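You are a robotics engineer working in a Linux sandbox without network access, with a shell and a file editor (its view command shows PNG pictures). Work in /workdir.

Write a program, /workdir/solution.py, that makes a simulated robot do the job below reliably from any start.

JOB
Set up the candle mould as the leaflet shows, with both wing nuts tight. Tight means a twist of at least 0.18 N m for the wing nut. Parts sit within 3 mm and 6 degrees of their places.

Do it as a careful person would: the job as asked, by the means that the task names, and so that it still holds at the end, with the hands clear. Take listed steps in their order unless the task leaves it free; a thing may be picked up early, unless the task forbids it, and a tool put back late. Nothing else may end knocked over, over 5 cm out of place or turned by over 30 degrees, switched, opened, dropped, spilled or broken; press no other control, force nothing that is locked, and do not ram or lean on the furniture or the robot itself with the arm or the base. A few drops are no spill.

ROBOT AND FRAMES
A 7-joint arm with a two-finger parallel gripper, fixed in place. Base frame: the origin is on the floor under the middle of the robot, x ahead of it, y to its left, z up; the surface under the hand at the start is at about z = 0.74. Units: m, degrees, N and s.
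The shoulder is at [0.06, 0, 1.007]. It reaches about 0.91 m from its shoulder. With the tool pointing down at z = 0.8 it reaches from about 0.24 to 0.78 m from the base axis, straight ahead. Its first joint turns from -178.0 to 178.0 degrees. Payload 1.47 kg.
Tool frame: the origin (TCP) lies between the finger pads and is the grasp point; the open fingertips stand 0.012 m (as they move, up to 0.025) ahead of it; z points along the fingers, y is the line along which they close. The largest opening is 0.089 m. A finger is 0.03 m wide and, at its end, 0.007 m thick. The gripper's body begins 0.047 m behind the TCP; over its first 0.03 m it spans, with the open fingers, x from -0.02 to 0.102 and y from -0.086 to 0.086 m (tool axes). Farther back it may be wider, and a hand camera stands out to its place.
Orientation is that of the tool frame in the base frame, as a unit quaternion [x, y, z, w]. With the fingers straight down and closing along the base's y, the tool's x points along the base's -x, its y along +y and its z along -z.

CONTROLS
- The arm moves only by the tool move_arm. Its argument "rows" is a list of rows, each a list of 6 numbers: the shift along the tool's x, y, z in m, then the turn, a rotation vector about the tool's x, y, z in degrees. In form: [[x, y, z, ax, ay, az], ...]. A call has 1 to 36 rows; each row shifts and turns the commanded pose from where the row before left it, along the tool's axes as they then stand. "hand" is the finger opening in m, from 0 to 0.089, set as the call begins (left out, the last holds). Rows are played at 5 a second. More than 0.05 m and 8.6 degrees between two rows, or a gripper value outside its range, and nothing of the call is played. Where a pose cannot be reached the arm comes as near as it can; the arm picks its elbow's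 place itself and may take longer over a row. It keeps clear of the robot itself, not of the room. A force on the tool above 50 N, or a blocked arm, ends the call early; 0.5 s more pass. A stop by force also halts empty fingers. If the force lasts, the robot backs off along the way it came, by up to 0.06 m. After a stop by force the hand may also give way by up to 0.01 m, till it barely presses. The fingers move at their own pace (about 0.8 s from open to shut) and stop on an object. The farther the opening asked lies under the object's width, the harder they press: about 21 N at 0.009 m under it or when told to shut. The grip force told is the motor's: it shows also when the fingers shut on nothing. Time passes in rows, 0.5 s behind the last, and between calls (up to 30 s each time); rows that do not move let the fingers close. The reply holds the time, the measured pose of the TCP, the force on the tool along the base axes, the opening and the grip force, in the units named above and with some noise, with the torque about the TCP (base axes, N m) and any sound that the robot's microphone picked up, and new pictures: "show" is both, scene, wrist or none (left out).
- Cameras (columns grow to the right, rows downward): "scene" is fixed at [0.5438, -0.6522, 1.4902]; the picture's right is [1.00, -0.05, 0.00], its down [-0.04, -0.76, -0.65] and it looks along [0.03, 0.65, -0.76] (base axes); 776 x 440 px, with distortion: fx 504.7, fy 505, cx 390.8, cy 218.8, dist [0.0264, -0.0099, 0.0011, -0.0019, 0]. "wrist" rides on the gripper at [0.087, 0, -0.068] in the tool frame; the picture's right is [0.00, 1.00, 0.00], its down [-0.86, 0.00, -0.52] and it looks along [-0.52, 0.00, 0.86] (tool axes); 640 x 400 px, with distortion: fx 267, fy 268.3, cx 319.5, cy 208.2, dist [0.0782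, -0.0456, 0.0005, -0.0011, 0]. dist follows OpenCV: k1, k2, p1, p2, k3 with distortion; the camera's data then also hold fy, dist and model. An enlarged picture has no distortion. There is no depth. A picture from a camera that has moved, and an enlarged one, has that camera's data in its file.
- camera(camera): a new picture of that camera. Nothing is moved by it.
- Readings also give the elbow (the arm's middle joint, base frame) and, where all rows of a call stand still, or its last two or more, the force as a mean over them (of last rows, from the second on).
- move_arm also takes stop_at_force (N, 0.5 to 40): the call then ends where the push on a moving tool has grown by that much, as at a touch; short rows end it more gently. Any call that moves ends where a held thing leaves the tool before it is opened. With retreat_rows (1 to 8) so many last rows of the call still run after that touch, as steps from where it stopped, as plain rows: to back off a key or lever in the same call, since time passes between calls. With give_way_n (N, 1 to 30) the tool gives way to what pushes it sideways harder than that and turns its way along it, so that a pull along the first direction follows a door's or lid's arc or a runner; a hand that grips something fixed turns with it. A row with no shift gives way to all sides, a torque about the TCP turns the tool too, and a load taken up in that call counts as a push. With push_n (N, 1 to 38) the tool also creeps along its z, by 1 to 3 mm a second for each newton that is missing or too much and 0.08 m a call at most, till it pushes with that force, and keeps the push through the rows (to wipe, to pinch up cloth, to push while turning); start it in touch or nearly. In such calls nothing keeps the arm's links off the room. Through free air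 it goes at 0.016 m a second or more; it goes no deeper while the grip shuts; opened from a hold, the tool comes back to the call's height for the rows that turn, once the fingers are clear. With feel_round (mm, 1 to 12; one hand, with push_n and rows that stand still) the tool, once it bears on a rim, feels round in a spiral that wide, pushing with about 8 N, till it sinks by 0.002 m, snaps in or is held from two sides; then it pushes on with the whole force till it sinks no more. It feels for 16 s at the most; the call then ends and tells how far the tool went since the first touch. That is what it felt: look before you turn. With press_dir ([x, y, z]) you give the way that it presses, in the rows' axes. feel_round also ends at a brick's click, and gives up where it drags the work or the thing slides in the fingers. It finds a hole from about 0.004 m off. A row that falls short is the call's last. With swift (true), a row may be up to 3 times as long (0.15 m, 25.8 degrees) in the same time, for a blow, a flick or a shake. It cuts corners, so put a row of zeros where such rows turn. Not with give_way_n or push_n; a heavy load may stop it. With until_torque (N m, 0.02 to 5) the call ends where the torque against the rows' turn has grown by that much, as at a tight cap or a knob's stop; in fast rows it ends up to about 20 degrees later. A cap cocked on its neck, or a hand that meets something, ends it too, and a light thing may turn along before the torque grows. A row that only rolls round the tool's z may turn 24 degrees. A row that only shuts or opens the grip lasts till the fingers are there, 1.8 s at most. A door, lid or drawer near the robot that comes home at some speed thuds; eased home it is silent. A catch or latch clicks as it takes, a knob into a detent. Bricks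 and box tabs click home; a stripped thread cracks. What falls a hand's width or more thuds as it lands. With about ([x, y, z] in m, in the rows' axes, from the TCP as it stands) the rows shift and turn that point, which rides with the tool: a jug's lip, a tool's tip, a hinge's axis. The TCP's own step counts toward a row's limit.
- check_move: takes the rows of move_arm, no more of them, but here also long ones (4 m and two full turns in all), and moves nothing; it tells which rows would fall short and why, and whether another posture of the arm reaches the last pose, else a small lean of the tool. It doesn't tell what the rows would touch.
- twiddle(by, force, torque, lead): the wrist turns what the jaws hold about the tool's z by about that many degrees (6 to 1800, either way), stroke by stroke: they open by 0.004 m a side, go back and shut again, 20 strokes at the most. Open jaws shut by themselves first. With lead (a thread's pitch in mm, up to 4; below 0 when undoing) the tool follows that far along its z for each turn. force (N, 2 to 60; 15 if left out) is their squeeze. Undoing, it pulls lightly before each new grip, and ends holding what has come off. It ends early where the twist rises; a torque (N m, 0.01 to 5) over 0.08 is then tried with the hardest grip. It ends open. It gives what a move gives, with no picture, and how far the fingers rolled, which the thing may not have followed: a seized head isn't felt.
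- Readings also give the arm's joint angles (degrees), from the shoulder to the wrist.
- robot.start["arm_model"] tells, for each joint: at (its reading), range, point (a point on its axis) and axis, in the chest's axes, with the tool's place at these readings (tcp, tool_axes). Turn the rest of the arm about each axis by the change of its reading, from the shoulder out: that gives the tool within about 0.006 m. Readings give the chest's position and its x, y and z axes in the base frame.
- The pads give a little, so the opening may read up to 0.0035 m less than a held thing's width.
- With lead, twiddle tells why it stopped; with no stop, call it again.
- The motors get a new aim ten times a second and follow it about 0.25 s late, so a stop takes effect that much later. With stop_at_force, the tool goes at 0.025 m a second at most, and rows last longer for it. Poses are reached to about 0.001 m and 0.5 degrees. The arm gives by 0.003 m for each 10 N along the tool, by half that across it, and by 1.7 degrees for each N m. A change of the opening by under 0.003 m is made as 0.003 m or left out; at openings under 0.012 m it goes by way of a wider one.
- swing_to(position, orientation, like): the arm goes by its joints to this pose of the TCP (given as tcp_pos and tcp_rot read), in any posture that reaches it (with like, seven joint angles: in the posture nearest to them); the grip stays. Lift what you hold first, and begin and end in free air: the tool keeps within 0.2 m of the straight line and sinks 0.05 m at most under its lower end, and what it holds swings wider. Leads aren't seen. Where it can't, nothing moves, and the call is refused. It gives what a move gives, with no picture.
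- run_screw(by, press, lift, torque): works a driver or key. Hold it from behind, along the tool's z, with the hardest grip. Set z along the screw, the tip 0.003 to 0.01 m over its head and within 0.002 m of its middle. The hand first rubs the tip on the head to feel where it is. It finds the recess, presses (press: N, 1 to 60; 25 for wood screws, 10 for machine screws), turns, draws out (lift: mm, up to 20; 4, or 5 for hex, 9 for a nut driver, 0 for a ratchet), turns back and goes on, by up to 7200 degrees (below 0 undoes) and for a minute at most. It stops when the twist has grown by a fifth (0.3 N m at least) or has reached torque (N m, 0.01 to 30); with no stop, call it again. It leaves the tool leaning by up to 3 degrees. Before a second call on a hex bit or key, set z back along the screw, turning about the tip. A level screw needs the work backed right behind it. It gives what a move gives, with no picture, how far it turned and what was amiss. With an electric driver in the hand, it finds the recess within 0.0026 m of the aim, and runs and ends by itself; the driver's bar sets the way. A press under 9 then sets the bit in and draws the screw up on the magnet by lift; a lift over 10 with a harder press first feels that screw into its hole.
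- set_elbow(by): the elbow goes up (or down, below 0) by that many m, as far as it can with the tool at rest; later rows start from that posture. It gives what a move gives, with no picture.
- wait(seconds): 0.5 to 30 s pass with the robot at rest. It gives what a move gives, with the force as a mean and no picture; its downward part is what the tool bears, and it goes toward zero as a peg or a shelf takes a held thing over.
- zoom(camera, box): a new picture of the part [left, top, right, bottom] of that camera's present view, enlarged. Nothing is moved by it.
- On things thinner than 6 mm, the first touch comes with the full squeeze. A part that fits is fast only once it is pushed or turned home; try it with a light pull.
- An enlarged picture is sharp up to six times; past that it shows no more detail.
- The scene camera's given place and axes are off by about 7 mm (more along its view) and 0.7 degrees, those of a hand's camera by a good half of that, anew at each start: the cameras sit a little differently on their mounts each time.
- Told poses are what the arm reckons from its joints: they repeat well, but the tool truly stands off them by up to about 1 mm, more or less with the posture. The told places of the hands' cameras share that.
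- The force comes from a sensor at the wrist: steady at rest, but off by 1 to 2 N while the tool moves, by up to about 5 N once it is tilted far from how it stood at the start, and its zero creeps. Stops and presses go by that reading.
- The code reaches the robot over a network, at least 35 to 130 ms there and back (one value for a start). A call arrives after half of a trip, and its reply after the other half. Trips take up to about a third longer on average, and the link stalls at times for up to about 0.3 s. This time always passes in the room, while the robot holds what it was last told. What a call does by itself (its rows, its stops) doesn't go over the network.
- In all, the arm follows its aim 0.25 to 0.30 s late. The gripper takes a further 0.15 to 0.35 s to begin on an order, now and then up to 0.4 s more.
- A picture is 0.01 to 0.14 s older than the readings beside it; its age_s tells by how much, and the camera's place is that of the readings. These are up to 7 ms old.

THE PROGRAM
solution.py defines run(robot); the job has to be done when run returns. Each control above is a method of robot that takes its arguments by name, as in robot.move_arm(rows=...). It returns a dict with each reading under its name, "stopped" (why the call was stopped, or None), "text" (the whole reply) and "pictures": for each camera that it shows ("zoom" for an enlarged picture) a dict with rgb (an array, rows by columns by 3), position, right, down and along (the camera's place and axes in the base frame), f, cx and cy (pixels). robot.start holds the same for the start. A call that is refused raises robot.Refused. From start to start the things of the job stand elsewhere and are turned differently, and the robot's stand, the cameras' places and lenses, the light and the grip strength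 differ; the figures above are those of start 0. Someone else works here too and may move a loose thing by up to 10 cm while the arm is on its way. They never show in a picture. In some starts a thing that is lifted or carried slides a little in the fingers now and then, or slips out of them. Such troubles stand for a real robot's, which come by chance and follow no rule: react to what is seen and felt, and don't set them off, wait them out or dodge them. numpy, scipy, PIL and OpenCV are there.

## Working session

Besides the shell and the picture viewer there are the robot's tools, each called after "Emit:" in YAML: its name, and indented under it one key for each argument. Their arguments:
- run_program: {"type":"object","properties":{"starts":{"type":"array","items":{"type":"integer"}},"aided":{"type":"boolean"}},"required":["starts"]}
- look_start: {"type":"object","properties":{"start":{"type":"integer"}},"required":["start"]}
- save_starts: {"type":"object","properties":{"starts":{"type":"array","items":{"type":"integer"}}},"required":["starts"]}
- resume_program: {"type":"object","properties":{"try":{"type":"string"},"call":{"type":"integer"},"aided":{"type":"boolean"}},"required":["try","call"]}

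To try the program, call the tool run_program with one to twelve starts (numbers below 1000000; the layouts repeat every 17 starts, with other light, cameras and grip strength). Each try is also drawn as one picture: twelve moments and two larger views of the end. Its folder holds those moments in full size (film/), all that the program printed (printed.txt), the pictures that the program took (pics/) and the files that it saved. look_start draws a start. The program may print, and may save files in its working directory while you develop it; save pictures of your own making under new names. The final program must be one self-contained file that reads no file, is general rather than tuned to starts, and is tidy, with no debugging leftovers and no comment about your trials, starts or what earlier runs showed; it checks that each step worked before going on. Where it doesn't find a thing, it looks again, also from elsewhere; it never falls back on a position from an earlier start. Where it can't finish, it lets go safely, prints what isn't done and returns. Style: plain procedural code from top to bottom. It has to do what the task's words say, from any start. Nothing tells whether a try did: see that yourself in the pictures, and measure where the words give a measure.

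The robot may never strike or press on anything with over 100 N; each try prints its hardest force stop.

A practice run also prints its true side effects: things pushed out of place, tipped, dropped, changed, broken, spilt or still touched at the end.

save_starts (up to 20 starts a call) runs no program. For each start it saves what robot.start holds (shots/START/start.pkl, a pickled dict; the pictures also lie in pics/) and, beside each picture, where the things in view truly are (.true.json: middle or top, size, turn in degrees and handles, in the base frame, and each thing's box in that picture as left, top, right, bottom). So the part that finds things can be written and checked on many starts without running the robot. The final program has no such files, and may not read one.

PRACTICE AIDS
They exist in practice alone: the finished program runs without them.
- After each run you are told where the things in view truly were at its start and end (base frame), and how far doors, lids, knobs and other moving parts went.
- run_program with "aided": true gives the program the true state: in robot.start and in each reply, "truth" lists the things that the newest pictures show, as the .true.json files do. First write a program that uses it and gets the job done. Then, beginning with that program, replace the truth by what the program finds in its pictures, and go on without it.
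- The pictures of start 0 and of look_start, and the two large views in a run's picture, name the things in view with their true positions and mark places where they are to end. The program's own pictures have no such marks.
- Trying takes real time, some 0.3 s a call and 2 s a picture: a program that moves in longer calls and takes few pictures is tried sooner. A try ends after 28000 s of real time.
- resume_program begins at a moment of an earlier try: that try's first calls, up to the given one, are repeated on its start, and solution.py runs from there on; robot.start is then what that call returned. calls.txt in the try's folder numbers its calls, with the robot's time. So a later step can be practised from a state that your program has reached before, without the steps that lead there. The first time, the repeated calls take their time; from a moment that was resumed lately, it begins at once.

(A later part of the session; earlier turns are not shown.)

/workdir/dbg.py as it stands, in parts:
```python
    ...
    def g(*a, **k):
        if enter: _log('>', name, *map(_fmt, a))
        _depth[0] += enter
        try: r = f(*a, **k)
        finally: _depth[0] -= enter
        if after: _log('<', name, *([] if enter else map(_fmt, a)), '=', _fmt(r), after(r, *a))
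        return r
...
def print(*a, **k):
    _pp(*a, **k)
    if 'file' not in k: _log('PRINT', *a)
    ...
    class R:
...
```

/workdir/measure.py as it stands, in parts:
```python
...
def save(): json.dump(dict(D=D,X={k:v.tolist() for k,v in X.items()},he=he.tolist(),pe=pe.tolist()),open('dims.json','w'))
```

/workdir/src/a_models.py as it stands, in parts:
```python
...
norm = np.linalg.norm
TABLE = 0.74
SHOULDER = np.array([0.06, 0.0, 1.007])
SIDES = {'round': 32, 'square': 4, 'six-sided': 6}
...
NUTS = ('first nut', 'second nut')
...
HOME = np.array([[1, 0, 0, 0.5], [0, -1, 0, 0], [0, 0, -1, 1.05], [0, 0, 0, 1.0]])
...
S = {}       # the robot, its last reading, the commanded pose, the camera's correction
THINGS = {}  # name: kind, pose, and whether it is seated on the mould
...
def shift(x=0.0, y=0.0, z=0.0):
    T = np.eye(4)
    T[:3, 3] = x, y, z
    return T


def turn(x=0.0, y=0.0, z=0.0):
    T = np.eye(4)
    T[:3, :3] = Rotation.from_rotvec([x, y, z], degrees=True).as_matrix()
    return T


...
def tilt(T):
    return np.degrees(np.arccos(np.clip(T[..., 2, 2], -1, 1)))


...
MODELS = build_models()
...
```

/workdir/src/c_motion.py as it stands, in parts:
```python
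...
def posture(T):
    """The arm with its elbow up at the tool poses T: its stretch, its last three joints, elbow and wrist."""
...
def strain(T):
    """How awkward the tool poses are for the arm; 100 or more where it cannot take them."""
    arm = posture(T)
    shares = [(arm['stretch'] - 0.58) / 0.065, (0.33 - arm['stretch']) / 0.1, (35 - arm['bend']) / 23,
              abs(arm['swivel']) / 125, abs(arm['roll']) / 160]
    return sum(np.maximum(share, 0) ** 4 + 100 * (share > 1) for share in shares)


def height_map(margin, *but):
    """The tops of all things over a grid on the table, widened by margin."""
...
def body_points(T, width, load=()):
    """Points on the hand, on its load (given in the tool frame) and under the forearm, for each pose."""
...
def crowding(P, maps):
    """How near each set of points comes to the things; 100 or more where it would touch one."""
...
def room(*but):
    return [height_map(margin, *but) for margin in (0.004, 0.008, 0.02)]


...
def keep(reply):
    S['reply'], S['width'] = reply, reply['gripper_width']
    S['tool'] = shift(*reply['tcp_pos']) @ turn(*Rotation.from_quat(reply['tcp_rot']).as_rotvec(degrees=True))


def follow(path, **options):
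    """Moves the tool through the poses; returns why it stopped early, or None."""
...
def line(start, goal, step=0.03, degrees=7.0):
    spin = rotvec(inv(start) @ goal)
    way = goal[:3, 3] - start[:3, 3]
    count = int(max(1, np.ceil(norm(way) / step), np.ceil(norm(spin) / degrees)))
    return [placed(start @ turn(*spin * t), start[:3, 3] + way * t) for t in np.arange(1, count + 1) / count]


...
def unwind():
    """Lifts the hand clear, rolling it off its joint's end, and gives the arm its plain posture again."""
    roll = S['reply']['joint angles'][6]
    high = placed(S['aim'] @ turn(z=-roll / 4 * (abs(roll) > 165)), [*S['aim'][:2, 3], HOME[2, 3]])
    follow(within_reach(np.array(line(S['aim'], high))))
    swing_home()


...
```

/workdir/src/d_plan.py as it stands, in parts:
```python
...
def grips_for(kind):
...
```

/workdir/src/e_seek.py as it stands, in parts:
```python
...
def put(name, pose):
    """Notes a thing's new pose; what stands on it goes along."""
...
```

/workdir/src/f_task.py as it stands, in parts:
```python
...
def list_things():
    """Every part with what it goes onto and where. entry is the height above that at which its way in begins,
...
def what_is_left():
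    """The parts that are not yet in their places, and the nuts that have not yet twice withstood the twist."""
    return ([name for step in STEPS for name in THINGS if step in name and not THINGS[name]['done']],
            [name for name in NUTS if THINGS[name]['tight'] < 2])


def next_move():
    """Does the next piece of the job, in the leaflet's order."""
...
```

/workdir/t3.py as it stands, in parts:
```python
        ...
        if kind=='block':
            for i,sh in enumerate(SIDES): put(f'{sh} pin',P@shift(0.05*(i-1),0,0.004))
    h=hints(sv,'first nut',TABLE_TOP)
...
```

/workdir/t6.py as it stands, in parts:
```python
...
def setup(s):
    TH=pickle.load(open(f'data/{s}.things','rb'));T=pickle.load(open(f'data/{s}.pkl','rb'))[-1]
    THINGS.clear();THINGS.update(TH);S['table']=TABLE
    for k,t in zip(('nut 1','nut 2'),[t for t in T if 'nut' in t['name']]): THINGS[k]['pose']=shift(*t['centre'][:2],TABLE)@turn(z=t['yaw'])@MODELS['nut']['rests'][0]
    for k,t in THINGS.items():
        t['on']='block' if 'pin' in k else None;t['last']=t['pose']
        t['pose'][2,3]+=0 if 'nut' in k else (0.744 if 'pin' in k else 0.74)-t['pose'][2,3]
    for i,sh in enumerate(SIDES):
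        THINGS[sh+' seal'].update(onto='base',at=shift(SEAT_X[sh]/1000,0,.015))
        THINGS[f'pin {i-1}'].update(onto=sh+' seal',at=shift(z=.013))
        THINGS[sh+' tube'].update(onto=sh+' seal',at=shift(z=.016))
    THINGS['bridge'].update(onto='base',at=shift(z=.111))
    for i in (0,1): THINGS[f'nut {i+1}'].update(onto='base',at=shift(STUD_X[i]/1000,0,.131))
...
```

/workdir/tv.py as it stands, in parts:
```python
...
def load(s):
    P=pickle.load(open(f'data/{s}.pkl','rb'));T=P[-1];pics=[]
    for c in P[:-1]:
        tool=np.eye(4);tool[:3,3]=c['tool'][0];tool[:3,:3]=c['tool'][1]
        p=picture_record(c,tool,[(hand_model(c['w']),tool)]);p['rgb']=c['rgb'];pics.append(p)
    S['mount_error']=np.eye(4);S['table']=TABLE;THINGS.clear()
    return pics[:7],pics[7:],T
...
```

```bash
cd /workdir && cat > t7.py <<'EOF'
# dry run of planning and routes on a fake robot
exec(open('tv.py').read())
from PIL import Image, ImageDraw
class Fake:
    Refused=ZeroDivisionError
    def __init__(s): s.T=HOME.copy();s.w=0.08;s.rows=0;s.trace=[]
    def rep(s): return dict(tcp_pos=s.T[:3,3].tolist(),tcp_rot=Rotation.from_matrix(s.T[:3,:3]).as_quat(),gripper_width=s.w,stopped=None,elbow=posture(s.T)['elbow'],torque=[0,0,0],**{'joint angles':[0]*7})
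    def move_arm(s,rows,hand=None,**k):
        assert 1<=len(rows)<=36
        if hand is not None: s.w=hand if not(s.grab and hand<s.grab) else s.grab
        for r in rows:
            assert norm(r[:3])<=0.05 and (norm(r[3:])<=8.6 or norm(r[:5])<1e-3),r
            s.T=s.T@shift(*r[:3])@turn(*r[3:]);s.rows+=1
            s.trace.append((s.T,S['held'] and S['held']['name']))
        return s.rep()
def setup(s):
    TH=pickle.load(open(f'data/{s}.things','rb'));T=pickle.load(open(f'data/{s}.pkl','rb'))[-1]
    list_things();S.update(table=TABLE,held=None)
    for k,t in TH.items():
        if k in THINGS: t['pose'][2,3]=TABLE;put(k,t['pose'])
    for i,sh in enumerate(SIDES): put(f'{sh} pin',THINGS['block']['pose']@shift(0.05*(i-1),0,0.004));THINGS[f'{sh} pin']['on']='block'
    for k,t in zip(NUTS,[t for t in T if 'nut' in t['name']]): put(k,shift(*t['centre'][:2],TABLE)@turn(z=t['yaw'])@MODELS['nut']['rests'][0])
sight=lambda n:True;snap=lambda *a:None;measure_load=lambda p:True;refresh=lambda *a:True;centre_on_stud=lambda *a:None
def sink(d,f,st=0):
    if f==6: follow(line(S['aim'],shift(z=-d)@S['aim']))
    elif S['held']: follow(line(S['aim'],shift(z=-d+(0.003 if f==4 else 0.032))@S['aim']))
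    return False
_pick=pick
def pick(n,p):
    R.grab=p['width'];R.w=max(R.w,0)
    if p['total']>5.5 or not p['final']: out.append(f"{n[:2]}{n[-2:]} {p['cost']:.1f}/{p['total']:.1f}"+('' if p['final'] else ' MOVE'))
    return _pick(n,p)
if __name__=='__main__':
  ims=[]
  for s in map(int,sys.argv[1:]):
    setup(s);t0=time.time();out=[];R=Fake();R.grab=0;S['robot']=R;keep(R.rep());S['aim']=S['tool']
    im=Image.fromarray(np.uint8(255-np.clip((height_map(0)-0.735)*1500+60,0,255)*(height_map(0)>0))).convert('RGB').resize((1000,720),0);d=ImageDraw.Draw(im)
    for _ in range(30):
        if not what_is_left()[0]: break
        try: next_move()
        except (RuntimeError,LookupError) as e: out.append(str(e));break
    st=[strain(T) for T,_ in R.trace];bad={n for (T,n),x in zip(R.trace,st) if x>=100 and posture(T)['stretch']<0.644}
    for (a,n),(b,m) in zip(R.trace,R.trace[1:]):
        if n and m: d.line([(T[1,3]*500+500,T[0,3]*500) for T in (a,b)],fill=(255,0,0) if a[2,3]>0.86 else (0,0,255) if a[2,3]>0.81 else (0,160,0))
    ims.append(np.array(im)[130:500,150:850])
    print(s%17,round(time.time()-t0),R.rows,'strained:',bad,' | '.join(out),flush=True)
  while len(ims)%3: ims.append(ims[0]*0)
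  Image.fromarray(np.vstack([np.hstack(ims[i:i+3]) for i in range(0,len(ims),3)])).save(f'routes{sys.argv[1]}.png')
EOF
(python t7.py 102 103 104 105 106 107 108 109 110 > o1.txt 2>&1 &  python t7.py 111 112 113 114 115 116 117 118 > o2.txt 2>&1; wait); cat o1.txt o2.txt
```

```text
0 15 910 strained: set() robe 1.6/2.9 MOVE | brge 2.0/2.1 MOVE
1 14 933 strained: set() brge 1.0/1.0 MOVE | seut 4.3/4.5 MOVE
2 16 1009 strained: set() sibe 0.8/1.5 MOVE | robe 2.7/5.0 MOVE | seut 4.4/5.2 MOVE
3 14 923 strained: set() roal 2.9/4.2 MOVE | brge 6.5/6.9 MOVE
4 15 902 strained: set() sial 2.2/3.3 MOVE | seut 0.0/0.1 MOVE
5 14 951 strained: set() brge 2.3/2.6 MOVE | seut 0.1/0.3 MOVE
6 12 839 strained: set() sial 6.1/7.2 MOVE
7 12 892 strained: set() roal 3.3/4.4 MOVE | robe 2.0/3.8 MOVE
8 9 878 strained: {'first nut'} brge 1.5/1.6 MOVE | seut 3.8/5.8 MOVE
9 15 1011 strained: set() robe 1.8/3.2 MOVE | fiut 0.0/0.1 MOVE | seut 3.3/3.6 MOVE
10 10 517 strained: set() the six-sided tube lies where the hand cannot take it
11 13 842 strained: set() sibe 1.7/3.0 MOVE
12 12 833 strained: set() brge 3.1/3.1 MOVE
13 12 832 strained: set() sqbe 3.1/4.9 MOVE
14 14 814 strained: {'second nut'} brge 1.2/5.9
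15 14 780 strained: set() 
16 17 943 strained: set() robe 0.9/1.9 MOVE | seut 0.1/0.2 MOVE | fiut 6.3/7.1 MOVE
```

View /workdir/routes102.png

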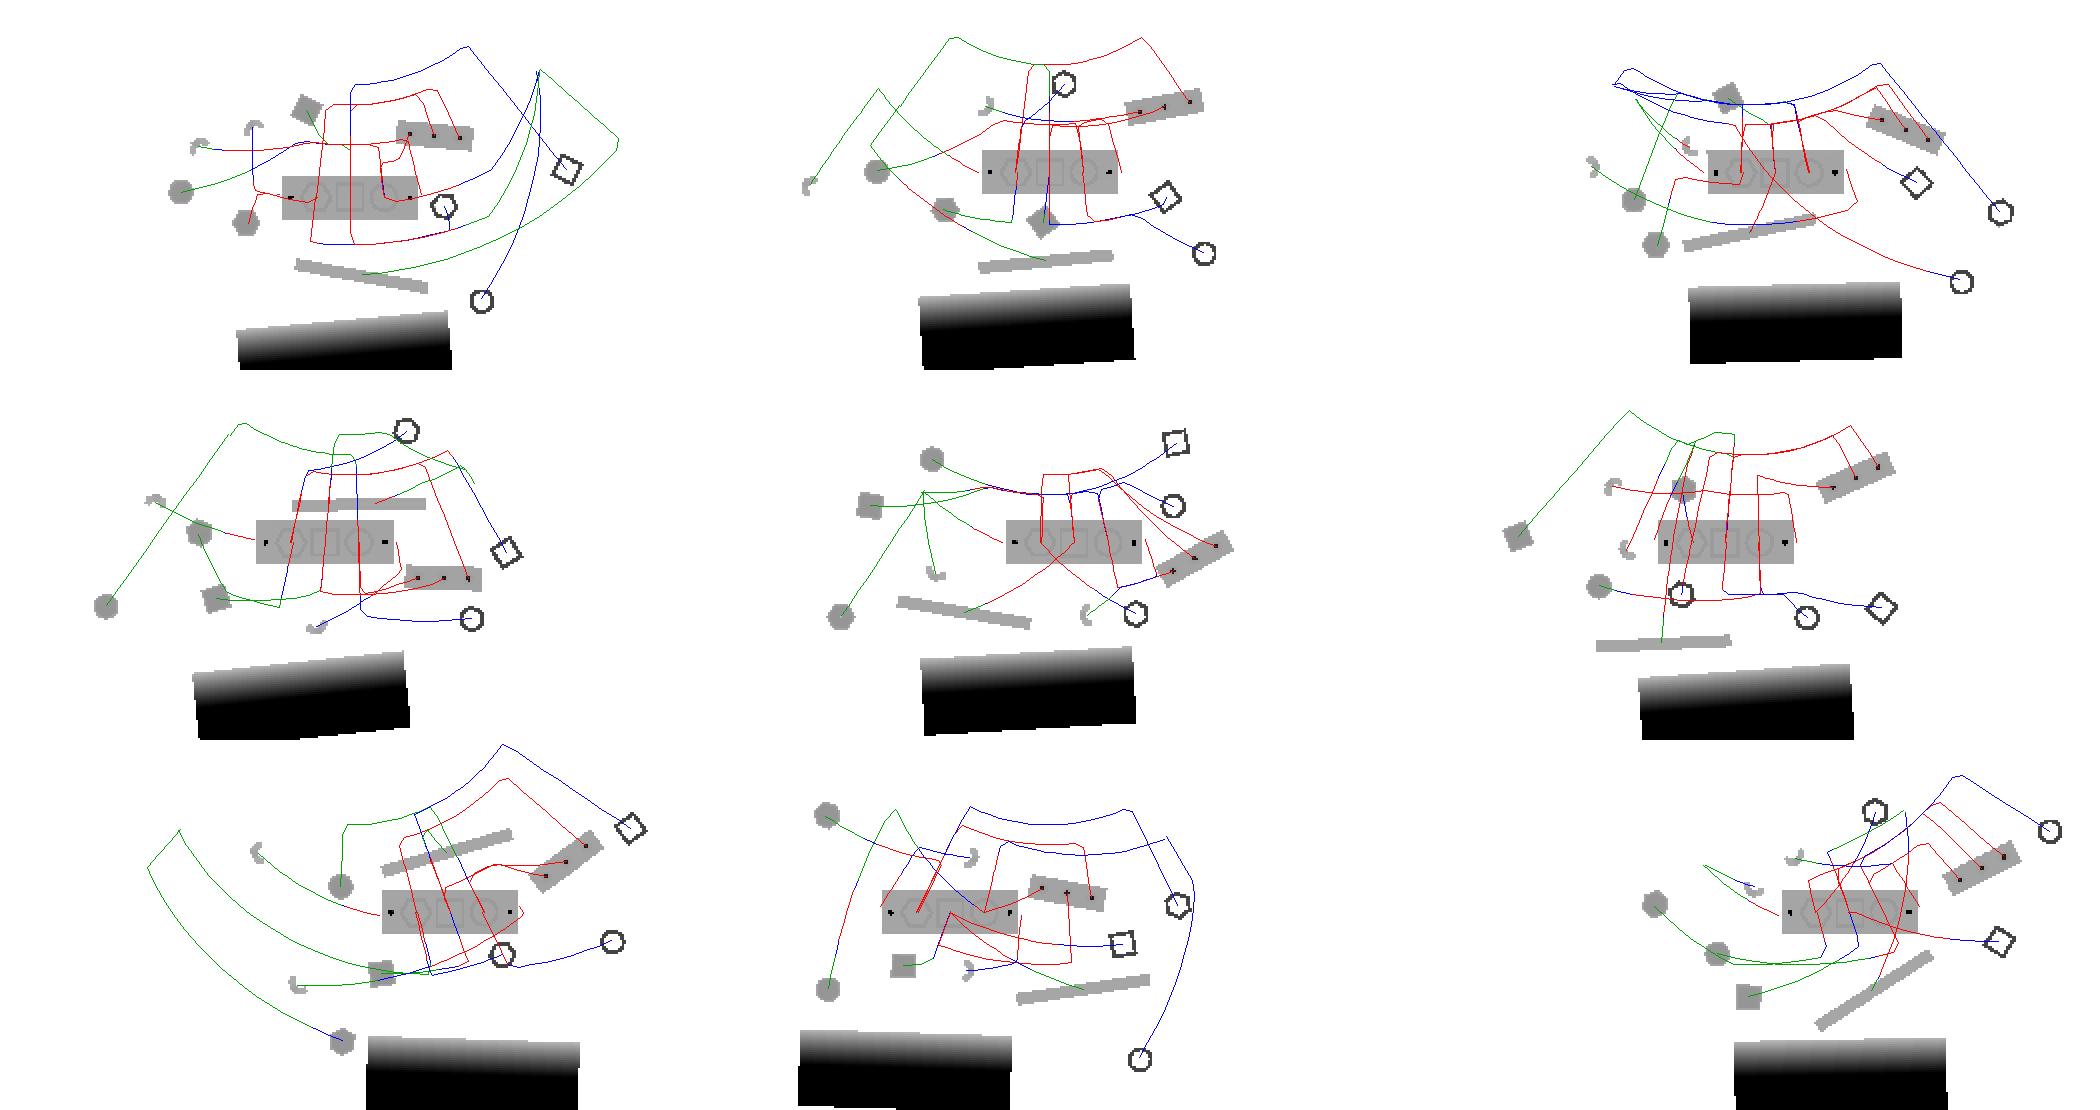

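```bash
cd /workdir && cat > e1.py <<'EOF'
import sys;sys.argv=sys.argv[:1]
__name__='x';exec(open('t7.py').read())
setup(112)
n='six-sided tube';print(fmt(THINGS[n]['pose']),norm(THINGS[n]['pose'][:2,3]-SHOULDER[:2]))
for k,t in THINGS.items(): print(k,fmt(t['pose']))
G=grips_for(n);T=THINGS[n]['pose']@np.array([g['pose'] for g in G]);a=posture(T)
ok=np.where((a['stretch']<0.648)&(180-tilt(T)<62))[0]
c=crowding(body_points(T[ok],0.062),room(n))
for i,cc in zip(ok,c): print(G[i]['heading'],G[i]['width'].__round__(3),round(180-tilt(T[i])),{k:round(float(a[k][i]),3) for k in ('stretch','swivel','bend','roll')},round(strain(T[i]),1),round(cc,1))
EOF
python e1.py | head -70
```

```text
T[871.6 353.5 740. ] tilt0.0 yaw50.8 0.8852625663991365
base T[604.5  49.7 740. ] tilt0.1 yaw-90.0
leaflet T[821.4 -47.1 740. ] tilt0.0 yaw8.1
block T[565.2 327.  740. ] tilt0.0 yaw113.8
round seal T[ 609.1 -274.5  740. ] tilt0.0 yaw3.0
round pin T[585.4 281.2 744. ] tilt0.0 yaw113.8
round tube T[690.8 396.9 740. ] tilt0.0 yaw7.4
square seal T[ 489.4 -196.2  740. ] tilt0.0 yaw57.0
square pin T[565.2 327.  744. ] tilt0.0 yaw113.8
square tube T[447.5 113.7 740. ] tilt0.0 yaw73.9
six-sided seal T[ 717.1 -191.1  740. ] tilt0.0 yaw23.3
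six-sided pin T[545.  372.7 744. ] tilt0.0 yaw113.8
six-sided tube T[871.6 353.5 740. ] tilt0.0 yaw50.8
bridge T[735.6   5.4 740. ] tilt0.0 yaw77.7
first nut T[ 514.6 -109.   748. ] tilt90.0 yaw-35.0
second nut T[468.9  43.5 748. ] tilt90.0 yaw111.0
0 0.046 60 {'stretch': 0.648, 'swivel': 67.798, 'bend': 28.701, 'roll': -81.612} 101.3 0.7
150 0.053 50 {'stretch': 0.647, 'swivel': -7.557, 'bend': 15.937, 'roll': -170.995} 202.9 0.5
150 0.053 50 {'stretch': 0.641, 'swivel': -9.534, 'bend': 11.63, 'roll': -169.054} 203.1 0.0
150 0.053 55 {'stretch': 0.643, 'swivel': -15.127, 'bend': 5.699, 'roll': -163.644} 204.6 2.7
150 0.053 55 {'stretch': 0.641, 'swivel': 2.644, 'bend': 5.474, 'roll': -169.85} 204.7 3.0
150 0.053 50 {'stretch': 0.647, 'swivel': -7.557, 'bend': 15.937, 'roll': -170.995} 202.9 0.5
150 0.053 50 {'stretch': 0.641, 'swivel': -9.534, 'bend': 11.63, 'roll': -169.054} 203.1 0.0
180 0.046 60 {'stretch': 0.648, 'swivel': 67.798, 'bend': 28.701, 'roll': 98.388} 101.4 0.7
330 0.053 55 {'stretch': 0.643, 'swivel': -15.127, 'bend': 5.699, 'roll': 16.356} 103.5 2.7
330 0.053 55 {'stretch': 0.641, 'swivel': 2.644, 'bend': 5.474, 'roll': 10.15} 103.5 3.0
330 0.053 50 {'stretch': 0.647, 'swivel': -7.557, 'bend': 15.937, 'roll': 9.005} 101.6 0.5
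330 0.053 50 {'stretch': 0.641, 'swivel': -9.534, 'bend': 11.63, 'roll': 10.946} 101.8 0.0
330 0.053 50 {'stretch': 0.647, 'swivel': -7.557, 'bend': 15.937, 'roll': 9.005} 101.6 0.5
330 0.053 50 {'stretch': 0.641, 'swivel': -9.534, 'bend': 11.63, 'roll': 10.946} 101.8 0.0
```

```bash
cd /workdir && ls && wc -l src/*.py dbg.py && cat build.sh
```

```text
build.sh
cal.pkl
data
dbg.py
dims.json
e1.py
exp1.py
exp2.py
l.py
lay.py
lay2.py
lay_a.png
lay_b.png
layouts.json
lib0.py
m.png
m1.py
m2.py
measure.py
mont.py
o1.txt
o2.txt
pics
res.py
routes102.png
routes111.png
runs
sheet.py
shots
slides.py
solution.py
src
src_018
src_022
start0
t1.py
t2.py
t3.py
t4.py
t5.py
t6.py
t7.py
tq.sh
tv.py
vis0.py
  216 src/a_models.py
  281 src/b_vision.py
  229 src/c_motion.py
  158 src/d_plan.py
  195 src/e_seek.py
  427 src/f_task.py
   79 dbg.py
 1585 total
cat src/a_models.py src/b_vision.py src/c_motion.py src/d_plan.py src/e_seek.py src/f_task.py > solution.py
[ "$1" = dbg ] && cat dbg.py >> solution.py
python -c "import ast;ast.parse(open('solution.py').read())"; wc -l solution.py
```

```bash
cd /workdir && cat src/a_models.py
```

```text
"""Sets up the candle mould: seals, wick pins, tubes, bridge, wing nuts.

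Poses are 4x4 matrices in the base frame, in metres; model sizes are in millimetres.
Every thing is found by fitting its model's edges to pictures of the wrist camera.
"""
from itertools import product

import cv2
import numpy as np
from scipy.ndimage import maximum_filter1d
from scipy.spatial.transform import Rotation

inv = np.linalg.inv
norm = np.linalg.norm

TABLE = 0.74
SHOULDER = np.array([0.06, 0.0, 1.007])
SIDES = {'round': 32, 'square': 4, 'six-sided': 6}
SEAT_X = {'round': -68, 'square': 0, 'six-sided': 68}
STUD_X = (-119, 119)
STEPS = ('seal', 'pin', 'tube', 'bridge', 'nut')
NUTS = ('first nut', 'second nut')
LEAN = 60                                # the leaflet's slope
LENS = np.array([0.087, 0.0, -0.068])    # the wrist camera in the tool frame
UP = np.array([0.0, 0.0, 1.0])
HOME = np.array([[1, 0, 0, 0.5], [0, -1, 0, 0], [0, 0, -1, 1.05], [0, 0, 0, 1.0]])
TABLE_TOP = np.array([[0.31, -0.68, TABLE], [0.97, 0.70, TABLE]])
MAP_CELL = 0.004
ON_TABLE = (10, 10, 0.1, 0.1, 0.1, 20)   # a fit's play in mm and degrees
ANYHOW = (10, 10, 10, 10, 10, 20)
VIEWS = ((0, 10), (80, 45), (-80, 45))   # headings and leans from which a lost thing is looked for
SEEN, FOUND, SURE = 0.4, 0.5, 0.65       # a picture's support that confirms a thing, finds it anew, ends all doubt
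PITCH = 0.001                            # the studs' thread
TWIST = 0.48                             # N m to which the nuts are turned

S = {}       # the robot, its last reading, the commanded pose, the camera's correction
THINGS = {}  # name: kind, pose, and whether it is seated on the mould


# ---------------------------------------------------------------- geometry

def shift(x=0.0, y=0.0, z=0.0):
    T = np.eye(4)
    T[:3, 3] = x, y, z
    return T


def turn(x=0.0, y=0.0, z=0.0):
    T = np.eye(4)
    T[:3, :3] = Rotation.from_rotvec([x, y, z], degrees=True).as_matrix()
    return T


def apply(T, P):
    return P @ np.swapaxes(T[..., :3, :3], -1, -2) + (T[:3, 3] if T.ndim == 2 else T[..., None, :3, 3])


def placed(T, p):
    T = T.copy()
    T[:3, 3] = p
    return T


def unit(v):
    return v / np.maximum(norm(v, axis=-1, keepdims=True), 1e-12)


def rotvec(T):
    return Rotation.from_matrix(T[:3, :3]).as_rotvec(degrees=True)


def angle(a, b, axis):
    return np.degrees(np.arctan2((np.cross(a, b) * axis).sum(-1), (a * b).sum(-1)))


def tilt(T):
    return np.degrees(np.arccos(np.clip(T[..., 2, 2], -1, 1)))


def azimuth(p):
    return np.degrees(np.arctan2(p[1] - SHOULDER[1], p[0] - SHOULDER[0]))


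# ---------------------------------------------------------------- models

def lathe(profile, n, x=0):
    """A closed (apothem, height) profile swept round an n-gon: vertices and quads."""
    k = 1 / np.cos(np.pi / n) if n <= 6 else 1.0
    angles = (np.arange(n) + 0.5 * (n == 4)) * 2 * np.pi / n
    V = [[x + k * r * np.cos(a), k * r * np.sin(a), z] for r, z in profile for a in angles]
    m = len(profile)
    F = [[i * n + j, i * n + (j + 1) % n, (i + 1) % m * n + (j + 1) % n, (i + 1) % m * n + j]
         for i in range(m) for j in range(n)]
    return np.array(V), np.array(F)


def ring(inner, outer, low, high, n, x=0):
    return lathe([(inner, low), (outer, low), (outer, high), (inner, high)], n, x)


def box(xs, ys, zs):
    (x0, x1), (y0, y1) = sorted(xs), sorted(ys)
    V = [[x, y, z] for z in sorted(zs) for x, y in ((x0, y0), (x1, y0), (x1, y1), (x0, y1))]
    return np.array(V, float), np.array([[3, 2, 1, 0], [4, 5, 6, 7], [0, 1, 5, 4],
                                         [1, 2, 6, 5], [2, 3, 7, 6], [3, 0, 4, 7]])


def wing(side):
    outline = [(6.3, 2.5), (15.8, 5.4), (19.6, 12), (18.7, 18.7), (13.2, 19.6), (6.1, 8.7)]
    V = [[side * x, side * y, z] for y in (-2.25, 2.25) for x, z in outline]
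    F = [[j, j + 6, (j + 1) % 6 + 6, (j + 1) % 6] for j in range(6)]
    return np.array(V), np.array(F + [[0, 1, 2, 3], [0, 3, 4, 5], [9, 8, 7, 6], [11, 10, 9, 6]])


def hole_mark(radius, z, x):
    return ring(radius, radius + 0.01, z - 0.01, z + 0.01, 16, x)


def mesh(pieces):
    starts = np.cumsum([0] + [len(V) for V, _ in pieces])
    V = np.vstack([V for V, _ in pieces]) / 1000
    F = np.vstack([F + s for (_, F), s in zip(pieces, starts)])
    N = np.cross(V[F[:, 2]] - V[F[:, 0]], V[F[:, 3]] - V[F[:, 1]])
    F, N = F[norm(N, axis=1) > 1e-12], unit(N[norm(N, axis=1) > 1e-12])
    faces_at = {}
    for i, face in enumerate(F.tolist()):
        for a, b in zip(face, face[1:] + face[:1]):
            faces_at.setdefault((min(a, b), max(a, b)), []).append(i)
    E = np.array([[*ends, faces[0], faces[-1]] for ends, faces in faces_at.items()])
    E = E[norm(V[E[:, 0]] - V[E[:, 1]], axis=1) > 1e-4]
    sharp = (N[E[:, 2]] * N[E[:, 3]]).sum(1) < np.cos(np.radians(25))
    return dict(V=V, F=F, N=N, E=E, sharp=sharp, pieces=np.split(V, starts[1:-1]),
                middle=(V.min(0) + V.max(0)) / 2, radius=norm(np.ptp(V, axis=0)) / 2)


def surface(m, gap):
    """Points over a mesh's faces, at most gap apart."""
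    points = []
    for a, b, c, d in m['V'][m['F']]:
        u = np.linspace(0, 1, 2 + int(max(norm(b - a), norm(c - d)) / gap))[:, None, None]
        v = np.linspace(0, 1, 2 + int(max(norm(d - a), norm(c - b)) / gap))[:, None]
        points.append(((a + u * (b - a)) * (1 - v) + (d + u * (c - d)) * v).reshape(-1, 3))
    points = np.vstack(points)
    return points[np.unique(np.round(points * 2 / gap), axis=0, return_index=True)[1]]


def spread(tilts, spins):
    return [turn(x=a) @ turn(z=b) for a in tilts for b in spins]


def model(pieces, rests, period, leans=()):
    """rests: the ways it lies on the table, the usual one first; period: its symmetry in yaw;
    leans: samples of the ways it may lie on other things."""
    m = mesh(pieces)
    m['rests'] = [shift(z=-apply(T, m['V'])[:, 2].min()) @ placed(T, -apply(T, m['middle']) * [1, 1, 0])
                  if i or period == 0 else T for i, T in enumerate(rests)]
    m['leans'] = [placed(T, -apply(T, m['middle'])) for T in leans]
    return dict(m, period=period or 360, fine=surface(m, 0.002), coarse=surface(m, 0.008))


def build_models():
    upright = np.eye(4)
    stud = [(0, 15), (3, 15), (3, 138), (2.4, 139), (0, 139)]
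    shaft = [(0, 15), (2.4, 15), (2.4, 100), (0.75, 106), (0, 106)]
    V, F = box((0, 297), (-210, 210), (-1, 0))
    models = {
        'base': model([box((-134.5, 134.5), (-42, 42), (3, 15))]
                      + [ring(24.4, 27.1, 15, 21.2, SIDES[s], SEAT_X[s]) for s in SIDES]
                      + [lathe(stud, 16, x) for x in STUD_X], [upright], 360),
        'stud': model([lathe([(0, 125), (3, 125), *stud[2:]], 24)], [upright], 10),
        'leaflet': model([(apply(turn(y=-LEAN), V) + [0, 0, 4], F)], [upright], 360),
        'block': model([box((-75, 75), (-22, 22), (0, 16))], [upright], 180),
        'bridge': model([box((-132.8, 132.8), (-10, 10), (0, 14))]
                        + [hole_mark(3.4, z, x) for x in (*STUD_X, *SEAT_X.values()) for z in (0, 14)],
                        [upright, turn(x=90)], 180,
                        [turn(y=a) @ turn(x=b) for a in range(0, 33, 4) for b in range(0, 180, 30)]),
        'pin': model([lathe(shaft, 16), ring(0, 9, 12, 15, 24), ring(0, 2.4, 0, 12, 16)],
                     [turn(y=95.2)], 0, spread(range(0, 121, 8), [0])),
        'nut': model([ring(3.3, 8, 0, 9, 24), wing(1), wing(-1)],
                     [turn(x=90), turn(x=107), turn(x=90) @ turn(z=17), turn(x=90) @ turn(z=-17),
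                      upright, turn(x=180)], 0, spread(range(0, 181, 18), range(0, 180, 18)))}
    seal = [(2.75, 0), (23, 0), (23, 16), (19.6, 16), (19.6, 21), (17.6, 25), (4.15, 25), (2.75, 23)]
    for shape, n in SIDES.items():
        period = 360 // n if n <= 6 else 10
        models[shape + ' seal'] = model([lathe(seal, n)], [upright, turn(x=180), turn(x=90)], period,
                                        spread(range(0, 181, 15), range(0, period, 15)))
        models[shape + ' tube'] = model([ring(20.05, 22.95, 0, 80, n)], [upright, turn(x=90)], period,
                                        spread(range(0, 91, 10), range(0, period, 15)))
    return models


MODELS = build_models()


def reach_of_tips(width):
    """How far the fingertips stand ahead of the TCP at this opening."""
    return np.sqrt(0.055 ** 2 - (width / 2 - 0.009) ** 2) - 0.030


def hand_model(width):
    key = 'hand', round(width * 1000)
    if key not in MODELS:
        y, tip = key[1] / 2, 1000 * reach_of_tips(width)
        pieces = [box((-33, 33), (-52, 52), (-150, -60)), box((-26, 26), (-40, 40), (-60, -47)),
                  box((-53, -28), (-17, 17), (-125, -83))]
        for s in (-1, 1):
            pieces += [box((-15, 15), (s * y, s * (y + 7.5)), (tip - 18, tip)),
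                       box((-16, 16), (s * y, s * (y + 14)), (tip - 42, tip - 18)),
                       box((-17, 17), (s * y, s * (y + 23)), (tip - 54, tip - 42)),
                       box((-17, 17), (s * y, s * (y + 34)), (tip - 70, tip - 54)),
                       box((-13, 13), (s * 20, s * (56 + 0.68 * y)), (-100, tip - 61))]
        camera = [box((68, 106), (-19, 19), (-90, -50)), box((30, 80), (-8, 8), (-125, -82)),
                  ring(0, 46, -270, -140, 12)]
        whole = mesh(pieces + camera)
        MODELS[key] = dict(mesh(pieces), corners=whole['V'], coarse=surface(whole, 0.008))
    return MODELS[key]
```

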